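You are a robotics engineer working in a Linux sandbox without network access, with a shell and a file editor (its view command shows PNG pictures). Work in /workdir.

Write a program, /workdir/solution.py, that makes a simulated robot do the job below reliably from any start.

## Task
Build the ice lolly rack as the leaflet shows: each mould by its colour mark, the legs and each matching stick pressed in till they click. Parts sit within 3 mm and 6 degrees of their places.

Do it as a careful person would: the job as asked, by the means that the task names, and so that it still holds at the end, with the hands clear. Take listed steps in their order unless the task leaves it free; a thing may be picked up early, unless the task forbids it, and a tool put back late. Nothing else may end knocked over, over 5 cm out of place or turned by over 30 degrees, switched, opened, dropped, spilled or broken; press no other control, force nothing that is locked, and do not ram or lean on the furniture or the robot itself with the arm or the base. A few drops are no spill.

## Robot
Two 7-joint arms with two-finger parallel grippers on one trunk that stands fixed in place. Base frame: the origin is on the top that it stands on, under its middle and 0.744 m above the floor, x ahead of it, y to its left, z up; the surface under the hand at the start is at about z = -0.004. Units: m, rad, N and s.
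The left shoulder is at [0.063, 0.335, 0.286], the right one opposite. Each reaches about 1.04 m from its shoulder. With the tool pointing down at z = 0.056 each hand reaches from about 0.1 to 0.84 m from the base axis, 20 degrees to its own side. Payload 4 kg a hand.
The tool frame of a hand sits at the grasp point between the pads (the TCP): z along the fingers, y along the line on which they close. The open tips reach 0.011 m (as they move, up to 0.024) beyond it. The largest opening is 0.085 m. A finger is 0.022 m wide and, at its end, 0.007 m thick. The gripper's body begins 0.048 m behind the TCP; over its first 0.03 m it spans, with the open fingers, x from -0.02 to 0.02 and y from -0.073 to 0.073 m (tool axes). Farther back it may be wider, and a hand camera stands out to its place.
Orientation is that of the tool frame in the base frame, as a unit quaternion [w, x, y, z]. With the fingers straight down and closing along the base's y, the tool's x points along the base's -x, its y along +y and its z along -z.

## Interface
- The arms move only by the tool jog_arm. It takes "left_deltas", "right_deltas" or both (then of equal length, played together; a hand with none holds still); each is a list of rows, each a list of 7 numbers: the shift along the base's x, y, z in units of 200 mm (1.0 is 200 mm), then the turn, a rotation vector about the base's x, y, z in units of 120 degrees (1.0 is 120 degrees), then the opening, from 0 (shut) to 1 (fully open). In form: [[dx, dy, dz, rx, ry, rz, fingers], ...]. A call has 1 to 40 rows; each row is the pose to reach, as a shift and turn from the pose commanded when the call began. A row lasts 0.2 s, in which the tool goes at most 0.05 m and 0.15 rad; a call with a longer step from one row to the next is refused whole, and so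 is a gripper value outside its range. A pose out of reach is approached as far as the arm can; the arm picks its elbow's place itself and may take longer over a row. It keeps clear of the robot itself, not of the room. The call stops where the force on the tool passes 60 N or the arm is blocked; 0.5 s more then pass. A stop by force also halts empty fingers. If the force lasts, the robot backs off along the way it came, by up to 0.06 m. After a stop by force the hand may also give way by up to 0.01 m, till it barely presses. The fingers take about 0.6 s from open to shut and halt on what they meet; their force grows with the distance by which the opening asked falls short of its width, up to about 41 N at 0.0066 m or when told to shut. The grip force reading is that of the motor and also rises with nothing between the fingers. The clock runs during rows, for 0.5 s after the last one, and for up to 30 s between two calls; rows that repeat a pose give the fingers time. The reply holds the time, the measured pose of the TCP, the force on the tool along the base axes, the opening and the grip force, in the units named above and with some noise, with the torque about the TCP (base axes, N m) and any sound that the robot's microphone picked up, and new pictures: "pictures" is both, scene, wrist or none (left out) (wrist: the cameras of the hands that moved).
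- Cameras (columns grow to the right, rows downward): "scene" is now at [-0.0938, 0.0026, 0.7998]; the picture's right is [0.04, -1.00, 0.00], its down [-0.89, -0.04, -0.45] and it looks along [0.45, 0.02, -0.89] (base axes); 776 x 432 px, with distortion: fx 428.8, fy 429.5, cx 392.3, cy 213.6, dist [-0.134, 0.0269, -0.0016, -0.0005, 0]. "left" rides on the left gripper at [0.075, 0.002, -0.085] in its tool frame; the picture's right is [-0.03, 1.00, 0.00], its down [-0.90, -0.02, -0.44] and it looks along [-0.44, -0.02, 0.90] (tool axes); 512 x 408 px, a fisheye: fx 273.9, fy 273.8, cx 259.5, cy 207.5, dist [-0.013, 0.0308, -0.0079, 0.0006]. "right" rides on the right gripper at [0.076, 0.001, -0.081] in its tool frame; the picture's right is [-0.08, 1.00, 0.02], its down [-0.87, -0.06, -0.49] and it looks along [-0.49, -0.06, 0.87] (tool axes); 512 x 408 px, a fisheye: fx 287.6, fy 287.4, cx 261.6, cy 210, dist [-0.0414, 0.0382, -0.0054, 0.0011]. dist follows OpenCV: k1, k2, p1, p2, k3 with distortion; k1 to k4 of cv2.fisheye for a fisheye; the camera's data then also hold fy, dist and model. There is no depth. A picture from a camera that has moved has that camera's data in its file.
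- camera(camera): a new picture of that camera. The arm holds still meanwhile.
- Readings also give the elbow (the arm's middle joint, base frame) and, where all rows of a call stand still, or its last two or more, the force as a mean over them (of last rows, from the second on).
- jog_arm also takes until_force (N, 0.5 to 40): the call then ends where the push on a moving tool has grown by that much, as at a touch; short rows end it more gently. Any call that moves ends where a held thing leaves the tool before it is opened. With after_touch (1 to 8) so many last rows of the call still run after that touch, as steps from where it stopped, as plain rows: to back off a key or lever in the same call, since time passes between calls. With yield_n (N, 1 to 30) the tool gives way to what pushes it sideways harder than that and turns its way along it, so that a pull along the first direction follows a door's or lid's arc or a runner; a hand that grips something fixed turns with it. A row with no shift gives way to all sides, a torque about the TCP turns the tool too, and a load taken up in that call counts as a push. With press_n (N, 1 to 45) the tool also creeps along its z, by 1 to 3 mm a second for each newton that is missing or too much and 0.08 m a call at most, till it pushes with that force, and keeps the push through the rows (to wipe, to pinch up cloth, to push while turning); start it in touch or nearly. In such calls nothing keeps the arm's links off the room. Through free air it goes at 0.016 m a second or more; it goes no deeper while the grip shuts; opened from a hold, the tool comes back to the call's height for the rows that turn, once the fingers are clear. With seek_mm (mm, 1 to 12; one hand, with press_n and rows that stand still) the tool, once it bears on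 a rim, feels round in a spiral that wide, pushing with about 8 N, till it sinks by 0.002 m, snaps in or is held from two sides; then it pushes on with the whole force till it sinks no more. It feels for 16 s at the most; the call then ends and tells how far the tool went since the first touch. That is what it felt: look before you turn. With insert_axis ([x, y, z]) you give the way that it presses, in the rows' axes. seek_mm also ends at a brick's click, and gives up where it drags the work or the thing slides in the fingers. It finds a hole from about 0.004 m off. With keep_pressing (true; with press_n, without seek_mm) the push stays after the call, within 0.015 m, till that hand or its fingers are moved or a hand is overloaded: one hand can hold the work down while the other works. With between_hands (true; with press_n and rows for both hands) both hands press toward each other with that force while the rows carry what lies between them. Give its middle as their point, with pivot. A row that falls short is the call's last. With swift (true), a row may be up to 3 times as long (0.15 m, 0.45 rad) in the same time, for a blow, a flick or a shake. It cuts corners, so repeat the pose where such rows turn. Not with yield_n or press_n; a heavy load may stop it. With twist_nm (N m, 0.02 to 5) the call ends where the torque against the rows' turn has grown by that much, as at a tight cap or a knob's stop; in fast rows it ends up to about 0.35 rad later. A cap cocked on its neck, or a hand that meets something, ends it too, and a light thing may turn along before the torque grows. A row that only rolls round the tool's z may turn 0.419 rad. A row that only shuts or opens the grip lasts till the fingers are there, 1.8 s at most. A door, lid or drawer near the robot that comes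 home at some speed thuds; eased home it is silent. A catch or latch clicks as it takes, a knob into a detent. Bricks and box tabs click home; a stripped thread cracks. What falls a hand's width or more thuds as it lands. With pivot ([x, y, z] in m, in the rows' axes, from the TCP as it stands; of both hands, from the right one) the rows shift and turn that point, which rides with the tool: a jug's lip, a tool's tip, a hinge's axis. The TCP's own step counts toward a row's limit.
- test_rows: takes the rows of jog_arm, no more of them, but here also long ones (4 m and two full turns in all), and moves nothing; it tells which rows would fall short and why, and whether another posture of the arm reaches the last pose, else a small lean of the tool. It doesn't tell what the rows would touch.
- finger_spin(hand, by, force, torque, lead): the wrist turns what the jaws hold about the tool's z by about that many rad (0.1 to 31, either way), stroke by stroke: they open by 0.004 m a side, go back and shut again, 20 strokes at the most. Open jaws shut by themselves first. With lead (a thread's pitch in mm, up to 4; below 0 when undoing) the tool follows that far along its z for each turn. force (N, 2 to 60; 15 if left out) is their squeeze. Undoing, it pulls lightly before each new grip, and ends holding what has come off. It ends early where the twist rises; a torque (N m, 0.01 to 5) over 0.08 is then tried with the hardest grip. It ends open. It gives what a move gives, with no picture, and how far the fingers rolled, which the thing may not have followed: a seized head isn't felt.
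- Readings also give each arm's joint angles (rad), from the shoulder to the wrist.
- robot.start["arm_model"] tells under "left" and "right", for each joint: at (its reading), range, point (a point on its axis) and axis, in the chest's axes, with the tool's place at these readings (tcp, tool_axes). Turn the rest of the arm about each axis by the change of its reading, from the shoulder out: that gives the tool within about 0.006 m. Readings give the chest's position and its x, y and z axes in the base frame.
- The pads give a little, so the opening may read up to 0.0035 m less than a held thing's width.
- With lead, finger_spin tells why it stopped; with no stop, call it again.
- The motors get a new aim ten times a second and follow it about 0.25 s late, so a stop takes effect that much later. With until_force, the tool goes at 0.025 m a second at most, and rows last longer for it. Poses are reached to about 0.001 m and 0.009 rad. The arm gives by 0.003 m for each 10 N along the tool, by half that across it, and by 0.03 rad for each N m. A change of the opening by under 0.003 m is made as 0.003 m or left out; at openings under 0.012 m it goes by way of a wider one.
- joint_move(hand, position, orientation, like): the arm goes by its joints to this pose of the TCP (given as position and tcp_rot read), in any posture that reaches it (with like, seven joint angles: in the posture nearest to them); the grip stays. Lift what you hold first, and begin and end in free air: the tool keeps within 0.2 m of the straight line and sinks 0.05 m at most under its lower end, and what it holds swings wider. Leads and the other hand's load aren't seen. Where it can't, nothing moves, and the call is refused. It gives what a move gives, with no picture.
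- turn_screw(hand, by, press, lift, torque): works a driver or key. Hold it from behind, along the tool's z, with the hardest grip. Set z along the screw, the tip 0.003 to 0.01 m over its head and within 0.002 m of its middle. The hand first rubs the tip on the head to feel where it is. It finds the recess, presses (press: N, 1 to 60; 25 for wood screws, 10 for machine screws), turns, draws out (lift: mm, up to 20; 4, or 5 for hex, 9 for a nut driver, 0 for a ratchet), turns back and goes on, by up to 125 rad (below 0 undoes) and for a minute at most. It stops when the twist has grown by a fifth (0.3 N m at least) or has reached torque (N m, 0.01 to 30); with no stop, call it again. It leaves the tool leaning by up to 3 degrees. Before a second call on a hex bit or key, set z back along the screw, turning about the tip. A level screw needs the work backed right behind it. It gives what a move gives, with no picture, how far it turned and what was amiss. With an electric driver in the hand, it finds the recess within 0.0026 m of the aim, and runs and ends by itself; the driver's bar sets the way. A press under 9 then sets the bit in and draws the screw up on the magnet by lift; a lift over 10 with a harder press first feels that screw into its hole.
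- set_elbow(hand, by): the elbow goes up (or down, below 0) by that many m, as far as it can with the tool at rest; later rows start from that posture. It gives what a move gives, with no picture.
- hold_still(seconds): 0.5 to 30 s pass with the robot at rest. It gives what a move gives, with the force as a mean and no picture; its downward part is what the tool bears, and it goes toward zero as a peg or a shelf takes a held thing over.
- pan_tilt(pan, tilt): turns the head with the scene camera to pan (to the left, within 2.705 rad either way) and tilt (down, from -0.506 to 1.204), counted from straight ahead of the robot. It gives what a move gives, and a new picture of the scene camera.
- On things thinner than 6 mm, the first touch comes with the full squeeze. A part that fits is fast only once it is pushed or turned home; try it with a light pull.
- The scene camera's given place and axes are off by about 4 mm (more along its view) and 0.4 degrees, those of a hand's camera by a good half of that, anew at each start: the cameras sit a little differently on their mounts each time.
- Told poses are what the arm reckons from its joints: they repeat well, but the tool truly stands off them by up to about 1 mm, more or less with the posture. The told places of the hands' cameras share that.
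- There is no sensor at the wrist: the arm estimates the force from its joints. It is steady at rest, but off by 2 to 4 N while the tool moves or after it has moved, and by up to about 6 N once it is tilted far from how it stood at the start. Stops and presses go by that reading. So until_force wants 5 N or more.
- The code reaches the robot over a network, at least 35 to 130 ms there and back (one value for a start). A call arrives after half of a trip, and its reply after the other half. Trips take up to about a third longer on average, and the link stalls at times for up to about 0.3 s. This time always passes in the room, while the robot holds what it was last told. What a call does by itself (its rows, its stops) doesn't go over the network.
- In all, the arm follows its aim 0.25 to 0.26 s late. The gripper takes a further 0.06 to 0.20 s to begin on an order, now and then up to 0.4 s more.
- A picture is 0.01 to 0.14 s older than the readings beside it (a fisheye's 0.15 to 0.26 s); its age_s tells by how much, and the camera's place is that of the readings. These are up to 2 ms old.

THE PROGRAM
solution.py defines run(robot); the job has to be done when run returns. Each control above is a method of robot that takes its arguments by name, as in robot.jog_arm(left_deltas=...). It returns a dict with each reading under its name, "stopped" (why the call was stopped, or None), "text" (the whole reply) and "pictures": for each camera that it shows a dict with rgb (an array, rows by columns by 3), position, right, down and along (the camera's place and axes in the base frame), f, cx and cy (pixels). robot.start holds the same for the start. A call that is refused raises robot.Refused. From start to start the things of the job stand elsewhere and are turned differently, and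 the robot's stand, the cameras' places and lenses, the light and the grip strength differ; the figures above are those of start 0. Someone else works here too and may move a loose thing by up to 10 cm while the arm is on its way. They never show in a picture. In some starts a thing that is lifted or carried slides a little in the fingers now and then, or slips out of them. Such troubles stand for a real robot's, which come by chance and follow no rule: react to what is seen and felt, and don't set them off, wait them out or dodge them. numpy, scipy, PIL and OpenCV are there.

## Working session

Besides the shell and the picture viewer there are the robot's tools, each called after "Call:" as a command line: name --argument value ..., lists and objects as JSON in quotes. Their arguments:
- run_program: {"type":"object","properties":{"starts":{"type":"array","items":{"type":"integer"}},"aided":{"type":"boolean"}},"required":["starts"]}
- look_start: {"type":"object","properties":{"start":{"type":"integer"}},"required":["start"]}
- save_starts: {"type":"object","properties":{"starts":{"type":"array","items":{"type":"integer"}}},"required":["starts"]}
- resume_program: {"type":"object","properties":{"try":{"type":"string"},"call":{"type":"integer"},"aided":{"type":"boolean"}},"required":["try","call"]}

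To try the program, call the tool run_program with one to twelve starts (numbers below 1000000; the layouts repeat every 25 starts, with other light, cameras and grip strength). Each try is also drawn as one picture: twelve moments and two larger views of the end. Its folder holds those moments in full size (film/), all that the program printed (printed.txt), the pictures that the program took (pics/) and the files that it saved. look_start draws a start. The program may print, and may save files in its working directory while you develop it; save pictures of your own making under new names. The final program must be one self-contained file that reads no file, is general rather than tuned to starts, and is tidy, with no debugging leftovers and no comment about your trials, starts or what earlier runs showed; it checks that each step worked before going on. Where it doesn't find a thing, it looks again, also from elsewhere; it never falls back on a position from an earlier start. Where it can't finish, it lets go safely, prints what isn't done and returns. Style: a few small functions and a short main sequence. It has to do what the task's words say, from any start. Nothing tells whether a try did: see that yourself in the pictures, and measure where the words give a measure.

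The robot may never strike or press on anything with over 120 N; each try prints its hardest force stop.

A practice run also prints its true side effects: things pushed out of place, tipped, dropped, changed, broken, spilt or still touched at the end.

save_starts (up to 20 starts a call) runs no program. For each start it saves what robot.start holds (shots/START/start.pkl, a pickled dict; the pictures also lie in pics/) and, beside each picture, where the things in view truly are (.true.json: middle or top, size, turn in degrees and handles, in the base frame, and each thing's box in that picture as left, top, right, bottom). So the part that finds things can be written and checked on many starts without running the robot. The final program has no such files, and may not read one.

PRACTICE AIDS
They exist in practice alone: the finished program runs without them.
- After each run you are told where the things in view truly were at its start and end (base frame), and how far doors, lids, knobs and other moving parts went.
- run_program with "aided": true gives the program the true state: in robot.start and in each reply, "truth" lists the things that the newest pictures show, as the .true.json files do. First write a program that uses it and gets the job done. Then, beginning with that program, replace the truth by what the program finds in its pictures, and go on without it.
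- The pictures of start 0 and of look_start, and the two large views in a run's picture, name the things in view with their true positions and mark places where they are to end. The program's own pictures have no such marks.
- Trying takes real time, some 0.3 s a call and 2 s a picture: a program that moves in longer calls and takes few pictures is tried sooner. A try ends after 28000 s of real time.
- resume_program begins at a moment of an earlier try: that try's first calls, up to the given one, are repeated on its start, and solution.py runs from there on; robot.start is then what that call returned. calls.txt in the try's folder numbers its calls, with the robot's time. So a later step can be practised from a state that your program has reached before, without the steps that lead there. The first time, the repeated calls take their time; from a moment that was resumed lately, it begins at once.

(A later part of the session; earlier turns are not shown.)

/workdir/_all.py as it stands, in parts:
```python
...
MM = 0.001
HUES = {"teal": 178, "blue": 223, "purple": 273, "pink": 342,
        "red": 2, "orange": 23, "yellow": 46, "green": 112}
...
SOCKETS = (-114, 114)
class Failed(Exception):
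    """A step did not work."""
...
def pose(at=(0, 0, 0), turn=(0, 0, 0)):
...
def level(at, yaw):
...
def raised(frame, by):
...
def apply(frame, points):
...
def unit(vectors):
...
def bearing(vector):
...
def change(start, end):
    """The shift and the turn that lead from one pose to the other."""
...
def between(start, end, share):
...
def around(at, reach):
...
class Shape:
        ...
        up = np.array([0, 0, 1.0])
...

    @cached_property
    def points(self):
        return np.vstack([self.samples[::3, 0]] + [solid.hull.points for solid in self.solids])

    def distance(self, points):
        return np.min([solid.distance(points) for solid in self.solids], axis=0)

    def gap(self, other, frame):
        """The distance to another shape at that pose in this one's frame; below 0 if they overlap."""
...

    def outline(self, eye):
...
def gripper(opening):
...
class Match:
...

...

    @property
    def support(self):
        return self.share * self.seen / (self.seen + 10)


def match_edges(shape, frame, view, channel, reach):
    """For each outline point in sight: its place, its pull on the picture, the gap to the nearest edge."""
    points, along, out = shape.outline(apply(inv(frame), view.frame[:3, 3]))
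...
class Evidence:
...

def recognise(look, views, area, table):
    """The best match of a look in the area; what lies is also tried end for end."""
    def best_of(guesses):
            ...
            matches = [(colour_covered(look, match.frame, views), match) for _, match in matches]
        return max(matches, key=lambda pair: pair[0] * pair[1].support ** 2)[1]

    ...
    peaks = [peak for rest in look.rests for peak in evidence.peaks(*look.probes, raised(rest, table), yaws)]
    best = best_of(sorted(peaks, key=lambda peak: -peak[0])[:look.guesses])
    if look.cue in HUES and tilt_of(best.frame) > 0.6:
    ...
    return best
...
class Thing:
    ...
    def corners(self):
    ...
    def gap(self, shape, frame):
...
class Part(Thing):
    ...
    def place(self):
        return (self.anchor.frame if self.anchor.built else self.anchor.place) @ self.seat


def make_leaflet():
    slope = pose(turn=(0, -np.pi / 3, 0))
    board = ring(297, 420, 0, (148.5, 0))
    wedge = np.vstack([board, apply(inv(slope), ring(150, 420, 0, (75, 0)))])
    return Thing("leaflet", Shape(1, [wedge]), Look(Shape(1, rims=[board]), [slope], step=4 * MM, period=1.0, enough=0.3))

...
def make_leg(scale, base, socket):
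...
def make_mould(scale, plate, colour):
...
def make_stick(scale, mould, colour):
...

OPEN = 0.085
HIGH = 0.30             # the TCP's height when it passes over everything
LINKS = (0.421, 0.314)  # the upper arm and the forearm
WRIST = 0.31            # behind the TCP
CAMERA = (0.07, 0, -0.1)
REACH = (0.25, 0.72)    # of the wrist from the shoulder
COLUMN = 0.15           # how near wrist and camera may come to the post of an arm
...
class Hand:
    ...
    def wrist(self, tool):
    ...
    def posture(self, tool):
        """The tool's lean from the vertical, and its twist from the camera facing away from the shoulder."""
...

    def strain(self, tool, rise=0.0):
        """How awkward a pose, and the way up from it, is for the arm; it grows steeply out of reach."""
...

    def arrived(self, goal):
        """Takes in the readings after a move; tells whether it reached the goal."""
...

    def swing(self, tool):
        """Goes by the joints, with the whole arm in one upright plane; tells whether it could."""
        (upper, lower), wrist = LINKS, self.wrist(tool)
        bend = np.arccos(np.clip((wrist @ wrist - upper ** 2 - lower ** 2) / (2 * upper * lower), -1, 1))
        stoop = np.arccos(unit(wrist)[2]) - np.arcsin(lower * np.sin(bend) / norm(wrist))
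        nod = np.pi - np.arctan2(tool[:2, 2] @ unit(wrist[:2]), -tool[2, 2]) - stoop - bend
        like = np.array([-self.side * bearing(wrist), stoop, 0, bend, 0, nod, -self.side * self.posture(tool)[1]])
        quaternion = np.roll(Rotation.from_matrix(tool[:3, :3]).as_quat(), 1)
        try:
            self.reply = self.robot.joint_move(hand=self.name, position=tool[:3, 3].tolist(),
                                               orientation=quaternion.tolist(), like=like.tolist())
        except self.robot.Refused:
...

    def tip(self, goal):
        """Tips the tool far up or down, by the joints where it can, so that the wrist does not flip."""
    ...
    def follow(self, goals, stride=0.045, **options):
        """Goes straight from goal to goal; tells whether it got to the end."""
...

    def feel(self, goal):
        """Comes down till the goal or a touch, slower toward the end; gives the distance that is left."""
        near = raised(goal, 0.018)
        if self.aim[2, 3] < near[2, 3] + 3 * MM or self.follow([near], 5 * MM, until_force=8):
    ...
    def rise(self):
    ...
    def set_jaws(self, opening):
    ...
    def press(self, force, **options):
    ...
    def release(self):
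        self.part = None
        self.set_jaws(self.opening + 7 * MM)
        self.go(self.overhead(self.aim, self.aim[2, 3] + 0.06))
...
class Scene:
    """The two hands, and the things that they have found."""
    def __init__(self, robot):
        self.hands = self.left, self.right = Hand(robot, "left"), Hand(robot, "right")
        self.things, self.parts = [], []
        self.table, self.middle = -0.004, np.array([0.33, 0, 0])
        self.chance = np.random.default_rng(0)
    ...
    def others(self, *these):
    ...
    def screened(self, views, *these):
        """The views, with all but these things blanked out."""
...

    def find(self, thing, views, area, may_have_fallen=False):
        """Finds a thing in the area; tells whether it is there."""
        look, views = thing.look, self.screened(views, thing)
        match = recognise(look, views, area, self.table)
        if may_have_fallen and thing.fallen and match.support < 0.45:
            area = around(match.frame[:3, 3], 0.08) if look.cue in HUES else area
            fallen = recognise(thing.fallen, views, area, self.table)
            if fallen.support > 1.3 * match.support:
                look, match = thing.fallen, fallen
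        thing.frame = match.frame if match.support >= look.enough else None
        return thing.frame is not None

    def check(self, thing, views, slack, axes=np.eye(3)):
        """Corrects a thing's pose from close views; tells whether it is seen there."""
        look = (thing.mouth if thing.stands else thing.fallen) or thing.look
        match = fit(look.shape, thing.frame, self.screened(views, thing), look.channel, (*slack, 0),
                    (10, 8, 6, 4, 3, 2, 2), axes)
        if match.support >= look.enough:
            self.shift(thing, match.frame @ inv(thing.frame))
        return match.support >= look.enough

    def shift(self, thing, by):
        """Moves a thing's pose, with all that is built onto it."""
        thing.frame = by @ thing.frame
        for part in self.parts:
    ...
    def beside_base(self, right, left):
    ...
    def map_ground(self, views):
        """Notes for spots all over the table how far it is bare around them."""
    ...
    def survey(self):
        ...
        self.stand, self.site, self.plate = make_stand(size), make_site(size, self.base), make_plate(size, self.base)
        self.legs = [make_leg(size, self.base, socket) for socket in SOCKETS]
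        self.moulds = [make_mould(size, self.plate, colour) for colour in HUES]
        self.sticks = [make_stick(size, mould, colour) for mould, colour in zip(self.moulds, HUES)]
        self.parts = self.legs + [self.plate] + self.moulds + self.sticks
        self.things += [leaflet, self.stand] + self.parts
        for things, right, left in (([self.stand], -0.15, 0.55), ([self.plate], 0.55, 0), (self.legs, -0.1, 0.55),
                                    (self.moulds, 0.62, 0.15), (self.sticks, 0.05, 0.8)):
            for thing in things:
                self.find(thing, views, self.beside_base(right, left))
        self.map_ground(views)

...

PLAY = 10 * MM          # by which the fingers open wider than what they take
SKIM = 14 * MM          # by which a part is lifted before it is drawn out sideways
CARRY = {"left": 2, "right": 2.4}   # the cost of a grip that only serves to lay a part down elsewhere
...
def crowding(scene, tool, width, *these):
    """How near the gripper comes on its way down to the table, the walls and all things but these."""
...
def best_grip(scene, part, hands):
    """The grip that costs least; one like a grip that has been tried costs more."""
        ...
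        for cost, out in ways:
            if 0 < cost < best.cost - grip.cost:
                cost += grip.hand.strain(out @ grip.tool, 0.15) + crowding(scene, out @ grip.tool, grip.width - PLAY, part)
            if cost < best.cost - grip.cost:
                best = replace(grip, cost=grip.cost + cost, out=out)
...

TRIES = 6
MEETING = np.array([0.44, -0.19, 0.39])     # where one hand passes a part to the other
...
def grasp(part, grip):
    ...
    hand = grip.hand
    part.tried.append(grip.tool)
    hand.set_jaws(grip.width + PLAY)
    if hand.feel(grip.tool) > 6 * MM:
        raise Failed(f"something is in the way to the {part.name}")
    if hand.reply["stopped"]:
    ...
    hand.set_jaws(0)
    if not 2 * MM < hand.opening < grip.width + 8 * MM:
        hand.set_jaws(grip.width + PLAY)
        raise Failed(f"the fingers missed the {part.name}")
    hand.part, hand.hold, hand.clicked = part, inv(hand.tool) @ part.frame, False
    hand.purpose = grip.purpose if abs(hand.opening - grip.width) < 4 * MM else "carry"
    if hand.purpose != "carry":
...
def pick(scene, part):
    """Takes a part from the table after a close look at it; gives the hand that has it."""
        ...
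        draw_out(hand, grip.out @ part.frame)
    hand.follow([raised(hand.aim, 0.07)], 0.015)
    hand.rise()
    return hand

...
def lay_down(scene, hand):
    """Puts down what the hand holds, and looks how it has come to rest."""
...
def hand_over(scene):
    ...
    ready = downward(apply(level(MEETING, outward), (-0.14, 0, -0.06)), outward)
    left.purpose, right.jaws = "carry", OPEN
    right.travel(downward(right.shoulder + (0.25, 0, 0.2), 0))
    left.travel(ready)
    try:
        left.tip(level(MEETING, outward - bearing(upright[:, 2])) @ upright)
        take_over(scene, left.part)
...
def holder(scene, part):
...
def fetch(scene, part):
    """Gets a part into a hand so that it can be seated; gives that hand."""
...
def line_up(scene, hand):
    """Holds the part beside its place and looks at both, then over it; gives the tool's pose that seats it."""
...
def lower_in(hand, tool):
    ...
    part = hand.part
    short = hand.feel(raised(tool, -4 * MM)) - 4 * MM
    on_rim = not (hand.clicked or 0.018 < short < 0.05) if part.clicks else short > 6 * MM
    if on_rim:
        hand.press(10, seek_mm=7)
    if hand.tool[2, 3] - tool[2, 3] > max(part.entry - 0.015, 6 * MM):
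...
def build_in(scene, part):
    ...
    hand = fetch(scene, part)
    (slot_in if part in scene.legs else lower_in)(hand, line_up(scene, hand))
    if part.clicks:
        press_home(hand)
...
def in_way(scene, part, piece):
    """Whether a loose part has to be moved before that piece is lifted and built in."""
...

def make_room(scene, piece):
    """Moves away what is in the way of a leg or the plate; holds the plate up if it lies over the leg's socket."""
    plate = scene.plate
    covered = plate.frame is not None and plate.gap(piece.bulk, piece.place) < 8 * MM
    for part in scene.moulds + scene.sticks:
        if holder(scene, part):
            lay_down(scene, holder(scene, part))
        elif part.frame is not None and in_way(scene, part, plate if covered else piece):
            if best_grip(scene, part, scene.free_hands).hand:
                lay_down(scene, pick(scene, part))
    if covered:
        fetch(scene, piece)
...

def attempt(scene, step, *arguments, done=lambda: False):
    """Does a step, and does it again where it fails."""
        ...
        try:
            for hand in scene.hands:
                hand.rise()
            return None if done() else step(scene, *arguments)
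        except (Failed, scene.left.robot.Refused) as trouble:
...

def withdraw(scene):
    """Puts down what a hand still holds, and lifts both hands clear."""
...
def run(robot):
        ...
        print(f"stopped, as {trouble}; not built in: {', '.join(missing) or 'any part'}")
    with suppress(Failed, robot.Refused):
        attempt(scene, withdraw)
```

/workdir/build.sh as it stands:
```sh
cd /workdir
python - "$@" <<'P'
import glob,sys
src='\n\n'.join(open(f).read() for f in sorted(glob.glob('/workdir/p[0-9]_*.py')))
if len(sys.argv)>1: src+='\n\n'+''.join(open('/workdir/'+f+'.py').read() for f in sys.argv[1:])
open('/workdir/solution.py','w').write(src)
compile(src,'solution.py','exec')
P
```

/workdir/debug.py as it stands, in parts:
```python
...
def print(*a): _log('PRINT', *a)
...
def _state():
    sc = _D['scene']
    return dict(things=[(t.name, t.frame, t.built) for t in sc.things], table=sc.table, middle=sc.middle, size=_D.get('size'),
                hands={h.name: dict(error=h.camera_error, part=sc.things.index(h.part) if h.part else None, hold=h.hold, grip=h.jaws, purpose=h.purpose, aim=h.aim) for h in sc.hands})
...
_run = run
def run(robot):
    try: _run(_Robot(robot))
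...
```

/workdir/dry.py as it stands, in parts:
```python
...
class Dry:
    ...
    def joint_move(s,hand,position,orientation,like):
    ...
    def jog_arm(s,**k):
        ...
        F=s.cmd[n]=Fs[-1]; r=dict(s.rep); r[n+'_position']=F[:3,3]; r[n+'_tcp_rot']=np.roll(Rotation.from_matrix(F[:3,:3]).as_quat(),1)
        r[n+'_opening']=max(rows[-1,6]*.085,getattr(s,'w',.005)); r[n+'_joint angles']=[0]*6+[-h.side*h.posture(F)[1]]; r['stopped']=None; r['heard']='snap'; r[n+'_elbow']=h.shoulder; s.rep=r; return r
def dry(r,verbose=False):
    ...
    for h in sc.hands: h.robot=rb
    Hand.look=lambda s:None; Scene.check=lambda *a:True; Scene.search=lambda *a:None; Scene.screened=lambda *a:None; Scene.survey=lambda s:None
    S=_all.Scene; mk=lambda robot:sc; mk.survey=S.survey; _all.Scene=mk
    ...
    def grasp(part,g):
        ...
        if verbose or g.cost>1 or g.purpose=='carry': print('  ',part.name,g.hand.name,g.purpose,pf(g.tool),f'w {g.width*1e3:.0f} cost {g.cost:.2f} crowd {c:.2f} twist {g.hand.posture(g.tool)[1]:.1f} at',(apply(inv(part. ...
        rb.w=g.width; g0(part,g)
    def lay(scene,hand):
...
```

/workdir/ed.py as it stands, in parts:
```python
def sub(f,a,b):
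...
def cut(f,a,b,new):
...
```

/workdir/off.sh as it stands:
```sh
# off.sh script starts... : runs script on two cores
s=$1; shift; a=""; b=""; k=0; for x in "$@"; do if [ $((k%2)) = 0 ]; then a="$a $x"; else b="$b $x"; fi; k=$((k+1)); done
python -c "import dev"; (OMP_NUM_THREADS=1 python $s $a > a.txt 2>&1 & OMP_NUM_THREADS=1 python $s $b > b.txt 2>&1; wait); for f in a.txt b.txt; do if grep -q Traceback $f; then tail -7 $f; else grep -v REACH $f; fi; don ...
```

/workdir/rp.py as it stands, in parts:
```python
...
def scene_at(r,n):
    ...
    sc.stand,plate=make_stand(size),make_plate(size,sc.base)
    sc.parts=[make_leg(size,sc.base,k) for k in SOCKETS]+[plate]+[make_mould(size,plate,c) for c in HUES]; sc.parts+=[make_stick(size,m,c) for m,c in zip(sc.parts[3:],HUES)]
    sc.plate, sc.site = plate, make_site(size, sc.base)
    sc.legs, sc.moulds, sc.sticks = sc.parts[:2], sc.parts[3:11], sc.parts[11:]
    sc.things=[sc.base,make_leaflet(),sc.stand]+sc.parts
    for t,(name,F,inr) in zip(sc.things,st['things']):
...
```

```bash
cd /workdir && cat ed.py && cat > e1.py <<'EOF'
from ed import sub, cut
# twins
sub('p2_','''def recognise(look, views, area, table):
    """The best match of a look in the area; what lies is also tried end for end."""''','''def recognise(look, views, area, table, vacant=lambda frame: True):
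    """The best match of a look at a vacant place in the area; what lies is also tried end for end."""''')
sub('p2_','''        return max(matches, key=lambda pair: pair[0] * pair[1].support ** 2)[1]''','''        return max(matches, key=lambda pair: (vacant(pair[1].frame), pair[0] * pair[1].support ** 2))[1]''')
sub('p2_','''    best = best_of(sorted(peaks, key=lambda peak: -peak[0])[:look.guesses])''','''    best = best_of(sorted(peaks, key=lambda peak: (vacant(peak[1]), peak[0]))[-look.guesses:])''')
sub('p3_','''    @property
    def stands(self):''','''    @cached_property
    def centre(self):
        return (self.bulk.points.min(0) + self.bulk.points.max(0)) / 2

    @property
    def stands(self):''')
sub('p3_','''        return (self.anchor.frame if self.anchor.built else self.anchor.place) @ self.seat
''','''        return (self.anchor.frame if self.anchor.built else self.anchor.place) @ self.seat

    @property
    def wedged(self):
        """Whether it sits so far in that a pull would bring its anchor along."""
        shift = change(self.place, self.frame)[0]
        return self.clicks and self.stands and norm(shift[:2]) < 3 * MM and shift[2] < self.entry / 2
''')
cut('p5_','    def find(self, thing, views, area','    def check(self','''    def find(self, thing, views, area, may_have_fallen=False):
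        """Finds a thing in the area, but not where its like is known to be; tells whether it is there."""
        def vacant(frame):
            return all(norm(apply(frame, thing.centre) - apply(other.frame, other.centre)) > 0.03
                       for other in self.others(thing) if other in self.parts and other.look.channel == look.channel)

        look, views = thing.look, self.screened(views, thing)
        match = recognise(look, views, area, self.table, vacant)
        if may_have_fallen and thing.fallen and match.support < 0.45:
            area = around(match.frame[:3, 3], 0.08) if look.cue in HUES else area
            fallen = recognise(thing.fallen, views, area, self.table, vacant)
            if fallen.support > 1.3 * match.support:
                look, match = thing.fallen, fallen
        thing.frame = match.frame if match.support >= look.enough and vacant(match.frame) else None
        return thing.frame is not None

    def find_pair(self, mould, stick, views):
        """Finds the two parts of a colour; the one that shows better gets its place first."""
        areas = {mould: self.beside_base(0.62, 0.15), stick: self.beside_base(0.05, 0.8)}
        views = self.screened(views)
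        for part in sorted(areas, key=lambda part: -recognise(part.look, views, areas[part], self.table).support):
            self.find(part, views, areas[part])

''')
cut('p5_','        self.legs = [make_leg(size','        self.map_ground(views)','''        self.legs = [make_leg(size, self.base, socket) for socket in SOCKETS]
        self.moulds = [make_mould(size, self.plate, colour) for colour in HUES]
        self.sticks = [make_stick(size, mould, colour) for mould, colour in zip(self.moulds, HUES)]
        self.things += [leaflet, self.stand] + self.parts
        self.find(self.stand, views, self.beside_base(-0.15, 0.55))
        self.find(self.plate, views, self.beside_base(0.55, 0))
        self.find_legs(views)
        for mould, stick in zip(self.moulds, self.sticks):
            self.find_pair(mould, stick, views)
''')
sub('p5_','''    def check(self, thing''','''    def find_legs(self, views):
        """Finds the legs; the one nearer to the base is to go first, into the socket where it is less in the way."""
        for leg in self.legs:
            self.find(leg, views, self.beside_base(-0.1, 0.55))
        frames = sorted((leg.frame for leg in self.legs), key=lambda frame: np.inf if frame is None else frame[1, 3])
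        self.legs.sort(key=lambda leg: (self.covered(leg), leg.place[1, 3]))
        for leg, frame in zip(self.legs, frames):
            leg.frame = frame

    def covered(self, part):
        """Whether the plate lies over a leg's socket."""
        return part in self.legs and self.plate.frame is not None and self.plate.gap(part.bulk, part.place) < 8 * MM

    def check(self, thing''')
sub('p5_','''        self.things, self.parts = [], []
''','''        self.things, self.legs, self.moulds, self.sticks = [], [], [], []
''')
sub('p5_','''    @property
    def free_hands(self):''','''    @property
    def parts(self):
        """The parts in the leaflet's order."""
        return self.legs and self.legs + [self.plate] + self.moulds + self.sticks

    @property
    def free_hands(self):''')
# wrist limit
cut('p4_','    def strain(self','    def arrived','''    def upright_joints(self, tool):
        """The joint angles for a pose, with the whole arm in one upright plane."""
        (upper, lower), wrist = LINKS, self.wrist(tool)
        bend = np.arccos(np.clip((wrist @ wrist - upper ** 2 - lower ** 2) / (2 * upper * lower), -1, 1))
        stoop = np.arccos(unit(wrist)[2]) - np.arctan2(lower * np.sin(bend), upper + lower * np.cos(bend))
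        nod = np.pi - np.arctan2(tool[:2, 2] @ unit(wrist[:2]), -tool[2, 2]) - stoop - bend
        return np.array([-self.side * bearing(wrist), stoop, 0, bend, 0, nod, -self.side * self.posture(tool)[1]])

    def strain(self, tool, rise=0.0):
        """How awkward a pose, and the way up from it, is for the arm; it grows steeply out of reach."""
        near, far = norm(self.wrist(tool)), norm(self.wrist(raised(tool, rise)))
        nod, twist = np.abs(self.upright_joints(raised(tool, rise))[5:])
        x, y, _ = apply(tool, ((0, 0, -WRIST), CAMERA)).T
        posts = np.hypot(x - self.shoulder[0], np.abs(y) - abs(self.shoulder[1])).min()
        beyond = max(0, COLUMN - posts, REACH[0] - near, far - REACH[1], (twist - 2.8) / 5, (nod - 2.02) / 5)
        wound = max(0, twist - 2.2) * (1 if self.name == "left" else 4)
        return 0.1 * twist + wound + 40 * max(0, far + 0.04 - REACH[1]) + 2000 * beyond

''')
cut('p4_','    def swing(self','    def tip(self','''    def swing(self, tool):
        """Goes by the joints, with the whole arm in one upright plane; tells whether it could."""
        quaternion = np.roll(Rotation.from_matrix(tool[:3, :3]).as_quat(), 1)
        try:
            self.reply = self.robot.joint_move(hand=self.name, position=tool[:3, 3].tolist(),
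                                               orientation=quaternion.tolist(), like=self.upright_joints(tool).tolist())
        except self.robot.Refused:
            return False
        return self.arrived(tool)

''')
sub('p4_','''    def feel(self, goal):
        """Comes down till the goal or a touch, slower toward the end; gives the distance that is left."""
        near = raised(goal, 0.018)''','''    def feel(self, goal, slowly=0.018):
        """Comes down till the goal or a touch, the last of the way slowly; gives the distance that is left."""
        near = raised(goal, slowly)''')
sub('p4_','self.set_jaws(self.opening + 7 * MM)','self.set_jaws(self.opening + PLAY)')
sub('p4_','OPEN = 0.085\n','OPEN = 0.085\nPLAY = 10 * MM          # by which the fingers open wider than what they take\n')
sub('p6_','PLAY = 10 * MM          # by which the fingers open wider than what they take\n','')
sub('p6_','''            if 0 < cost < best.cost - grip.cost:
                cost += grip.hand.strain(out @ grip.tool, 0.15) + crowding(scene, out @ grip.tool, grip.width - PLAY, part)
''','''            for share in (1, 0.33, 0.67):
                if 0 < cost < best.cost - grip.cost:
                    tool = between(raised(part.frame, SKIM), out @ part.frame, share) @ inv(part.frame) @ grip.tool
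                    cost += (grip.hand.strain(tool, 0.15) + crowding(scene, tool, grip.width - PLAY, part)) / 2
''')
# job
sub('p7_','TRIES = 6','TRIES = 10')
sub('p7_','''    part.tried.append(grip.tool)
    hand.set_jaws(grip.width + PLAY)
    if hand.feel''','''    part.tried.append(grip.tool)
    hand.clicked = False
    hand.set_jaws(grip.width + PLAY)
    if hand.feel''')
sub('p7_','''    if not 2 * MM < hand.opening < grip.width + 8 * MM:
        hand.set_jaws(grip.width + PLAY)
        raise Failed(f"the fingers missed the {part.name}")
    hand.part, hand.hold, hand.clicked = part, inv(hand.tool) @ part.frame, False
''','''    if not max(2 * MM, part.stands * grip.width / 2) < hand.opening < grip.width + 8 * MM:
        hand.set_jaws(grip.width + PLAY)
        raise Failed(f"the fingers missed the {part.name}")
    hand.part, hand.hold = part, inv(hand.tool) @ part.frame
''')
sub('p7_','''    hand.follow([raised(hand.aim, 0.07)], 0.015)
    hand.rise()
''','''    if not part.wedged:
        hand.follow([raised(hand.aim, 0.07)], 0.015)
        hand.rise()
''')
sub('p7_','''    left.purpose, right.jaws = "carry", OPEN
''','''    offered = level(MEETING, outward) @ pose(turn=(0.25, 0, 0)) @ level((0, 0, 0), -bearing(upright[:, 2])) @ upright
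    if right.part:
        lay_down(scene, right)
    left.purpose, right.jaws = "carry", OPEN
''')
sub('p7_','left.tip(level(MEETING, outward - bearing(upright[:, 2])) @ upright)','left.tip(offered)')
sub('p7_','''    short = hand.feel(raised(tool, -4 * MM)) - 4 * MM''','''    short = hand.feel(raised(tool, -4 * MM), 0.046 if part.clicks else 0.018) - 4 * MM''')
sub('p7_','hand.press(10, seek_mm=7)','hand.press(10, seek_mm=5)')
sub('p7_','''    (slot_in if part in scene.legs else lower_in)(hand, line_up(scene, hand))
''','''    if scene.covered(part):
        fetch(scene, scene.plate)
    if part.wedged:
        hand.press(10, seek_mm=5)
    else:
        (slot_in if part in scene.legs else lower_in)(hand, line_up(scene, hand))
''')
cut('p7_','def make_room','def attempt','''def make_room(scene, piece):
    """Moves away what is in the way of a leg or the plate."""
    for part in scene.moulds + scene.sticks:
        if holder(scene, part):
            lay_down(scene, holder(scene, part))
        elif part.frame is not None and in_way(scene, part, scene.plate if scene.covered(piece) else piece):
            if best_grip(scene, part, scene.free_hands).hand:
                lay_down(scene, pick(scene, part))


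''')
cut('p7_','def withdraw','def run(','''def withdraw(scene, hand):
    """Puts down what the hand still holds, at a free place or else right below, and lifts it clear."""
    with suppress(Failed, hand.robot.Refused):
        if hand.part:
            lay_down(scene, hand)
    with suppress(Failed, hand.robot.Refused):
        if hand.part:
            hand.feel(raised(hand.aim, scene.table - hand.part.corners[:, 2].min()))
            hand.release()
        hand.rise()


''')
sub('p7_','''    with suppress(Failed, robot.Refused):
        attempt(scene, withdraw)
''','''    for hand in scene.hands:
        withdraw(scene, hand)
''')
EOF
python e1.py && sh build.sh debug && python -c "import dev"; cat sv.py
```

```text
def sub(f,a,b):
    import glob
    f=glob.glob('/workdir/'+f+'*.py')[0]; s=open(f).read()
    assert s.count(a)==1,(f,s.count(a),a); open(f,'w').write(s.replace(a,b))
def cut(f,a,b,new):
    import glob; f=glob.glob('/workdir/'+f+'*.py')[0]; s=open(f).read(); i=s.index(a); j=len(s) if b is None else s.index(b,i); open(f,'w').write(s[:i]+new+s[j:])
# offline survey replay: sv.py out run...  -> states in sv/<run>.pkl
from rp import *
import _all
def resurvey(r):
    vs=getviews(r,1,17); sc=Scene(Fake); sc.overview=lambda:vs[:4]; sc.circle=lambda *a,**k:vs[4:7]; sc.sweep=lambda:vs[7:17]
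    sup={}; old=_all.recognise
    def rec(th,*a): m=old(th,*a); sup[id(th)]=m.support; return m
    _all.recognise=rec; sc.survey(); _all.recognise=old
    del sc.overview,sc.circle,sc.sweep
    T={}
    for v in vs:
        for t in v.P['truth'] or []: T[t['name'],round(t['centre'][1],2) if 'leg' in t['name'] else 0]=t
    return sc,sup,list(T.values())
if __name__=='__main__':
  os.makedirs('sv',exist_ok=True)
  for r in sys.argv[1:]:
    sc,sup,T=resurvey(r); pickle.dump(sc,open(f'sv/{r}.pkl','wb')); out=[]
    for t in [sc.stand]+sc.parts:
        nm=t.name[:3]+t.name.split()[-1][0].upper()
        if t.frame is None: out.append(f'{nm}:MISSING({sup[id(t.look)]:.2f})'); continue
        pts=t.bulk.points; c=apply(t.frame,(pts.min(0)+pts.max(0))/2); ts=[x for x in T if t.name in x['name']]
        e=min([norm(c-x['centre']) for x in ts],default=0)*1e3
        if e>5 or sup[id(t.look)]<t.look.enough+.1 or id(t.fallen) in sup: out.append(f'{nm}:{sup[id(t.look)]:.2f},{sup.get(id(t.fallen),0):.2f}/{e:.0f}mm')
    z0=min([x['foot_top_z'][0] for x in T if 'leg' in x['name']],default=0)-.005; s0=[x['size'][0]/.252 for x in T if 'plate' in x['name']]
    print(r,'table err %.1f'%((sc.table-z0)*1e3),'size err %.3f'%(sc.legs[0].width/.006-(s0[0] if s0 else 1)),*out,flush=True)
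```

```bash
cd /workdir && python - <<'EOF'
s=open('rp.py').read()
s=s.replace("    sc.parts=[make_leg(size,sc.base,k) for k in SOCKETS]+[plate]+[make_mould(size,plate,c) for c in HUES]; sc.parts+=[make_stick(size,m,c) for m,c in zip(sc.parts[3:],HUES)]\n","    sc.legs=[make_leg(size,sc.base,k) for k in st.get('sockets',SOCKETS)]; sc.moulds=[make_mould(size,plate,c) for c in HUES]; sc.sticks=[make_stick(size,m,c) for m,c in zip(sc.moulds,HUES)]\n")
s=s.replace("    sc.legs, sc.moulds, sc.sticks = sc.parts[:2], sc.parts[3:11], sc.parts[11:]\n","")
open('rp.py','w').write(s)
s=open('debug.py').read()
s=s.replace("return dict(things=","return dict(sockets=[114 * np.sign(l.seat[0, 3]) for l in sc.legs], things=")
open('debug.py','w').write(s)
s=open('dry.py').read()
s=s.replace("        rb.w=g.width; g0(part,g)","""        L=[l for l in sc.legs if l is not part and not l.built and l.frame is not None]
        if L:
            ts=[raised(g.tool,z) for z in (0,.03,.06)]; sh=gripper(min(g.width+PLAY,OPEN))
            if not part.stands: ts+=[between(raised(part.frame,SKIM),g.out@part.frame,k)@inv(part.frame)@g.tool for k in np.linspace(0,1,7)]
            m=min(l.gap(sh,t) for l in L for t in ts)
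            if m<.012: print('   NEAR LEG',part.name,round(m*1e3,1))
        rb.w=g.width; g0(part,g)""")
s=s.replace("Scene.survey=lambda s:None","Scene.survey=lambda s:None; Scene.find_rack=lambda s:None").replace("r['heard']='snap'","r['heard']='snap' if k.get('press_n') else None")
open('dry.py','w').write(s)
EOF
time sh off.sh sv.py 219 224 104 115 && sh off.sh dry.py 219 224 104 115 | cut -c1-200
```

```text
219 table err -0.9 size err -0.003
104 table err 0.5 size err 0.000
224 table err -0.1 size err 0.001
115 table err 0.5 size err -0.002
219 [ 0.3628  0.1375 -0.0089]
     laid (594.0,-194.5,95.1 yaw -141.2 tilt 0.1) gap 58
   yellow stick left pass (569.5,555.0,31.5 yaw 4.8 tilt 167.4) w 15 cost 2.23 crowd 1.26 twist -0.3 at [ -0.  -9. -24.] out [ 35. -20.] 0 rack 17
104 [ 0.3131 -0.0502 -0.0065]
     laid (162.0,49.8,92.1 yaw -157.3 tilt 0.0) gap 55
     laid (302.4,497.9,14.2 yaw 124.9 tilt 106.8) gap 44
224 [ 0.3402 -0.2236 -0.0051]
   leg right seat (266.1,32.5,89.4 yaw -7.7 tilt 180.0) w 6 cost 1.26 crowd 0.00 twist -1.2 at [  0.  -0. -27.] out [0. 0.] 0 rack 0
   orange stick left pass (488.2,-96.2,37.6 yaw -144.2 tilt 154.8) w 15 cost 2.24 crowd 0.03 twist -1.7 at [ -0.  -3. -26.] out [0. 0.] 0 rack 2
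     laid (535.8,327.0,16.5 yaw 173.5 tilt 107.0) gap 31
   purple stick left carry (556.4,110.6,18.7 yaw 3.1 tilt 180.0) w 59 cost 2.34 crowd 0.00 twist 0.5 at [  1. -15.   9.] out [35. 20.] 0 rack 13
     laid (363.9,319.3,17.1 yaw 88.3 tilt 107.7) gap 53
   green stick right seat (396.7,186.4,110.0 yaw 8.6 tilt 178.2) w 11 cost 1.62 crowd 0.05 twist -0.8 at [-0.  0. 12.] out [0. 0.] 0 rack 18
115 [ 0.3431  0.041  -0.0005]
   pink stick left carry (312.6,196.5,25.4 yaw -86.0 tilt 180.0) w 53 cost 2.16 crowd 0.00 twist -1.0 at [ -0. -12.   8.] out [0. 0.] 0 rack 0
     laid (529.1,746.3,19.0 yaw 131.0 tilt 106.9) gap 186
   orange stick left pass (471.5,190.3,38.6 yaw -141.1 tilt 167.4) w 13 cost 1.13 crowd 0.59 twist -2.1 at [ -0.  -9. -35.] out [0. 0.] 0 rack 0
     laid (551.6,587.0,18.4 yaw 116.5 tilt 105.9) gap 71
   NEAR LEG leg 4.8
   blue stick left pass (307.3,473.5,46.4 yaw -71.8 tilt 180.0) w 13 cost 2.96 crowd 1.61 twist -1.8 at [  1. -10. -50.] out [-20.   0.] 0 rack 12
   yellow stick left carry (502.0,443.1,24.6 yaw -0.4 tilt 180.0) w 53 cost 2.28 crowd 0.00 twist -0.2 at [ -1. -14.   4.] out [ 35. -20.] 0 rack 17
     laid (528.5,746.9,20.4 yaw 130.6 tilt 108.9) gap 188
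real	2m58.325s
user	5m50.049s
sys	0m1.459s
```

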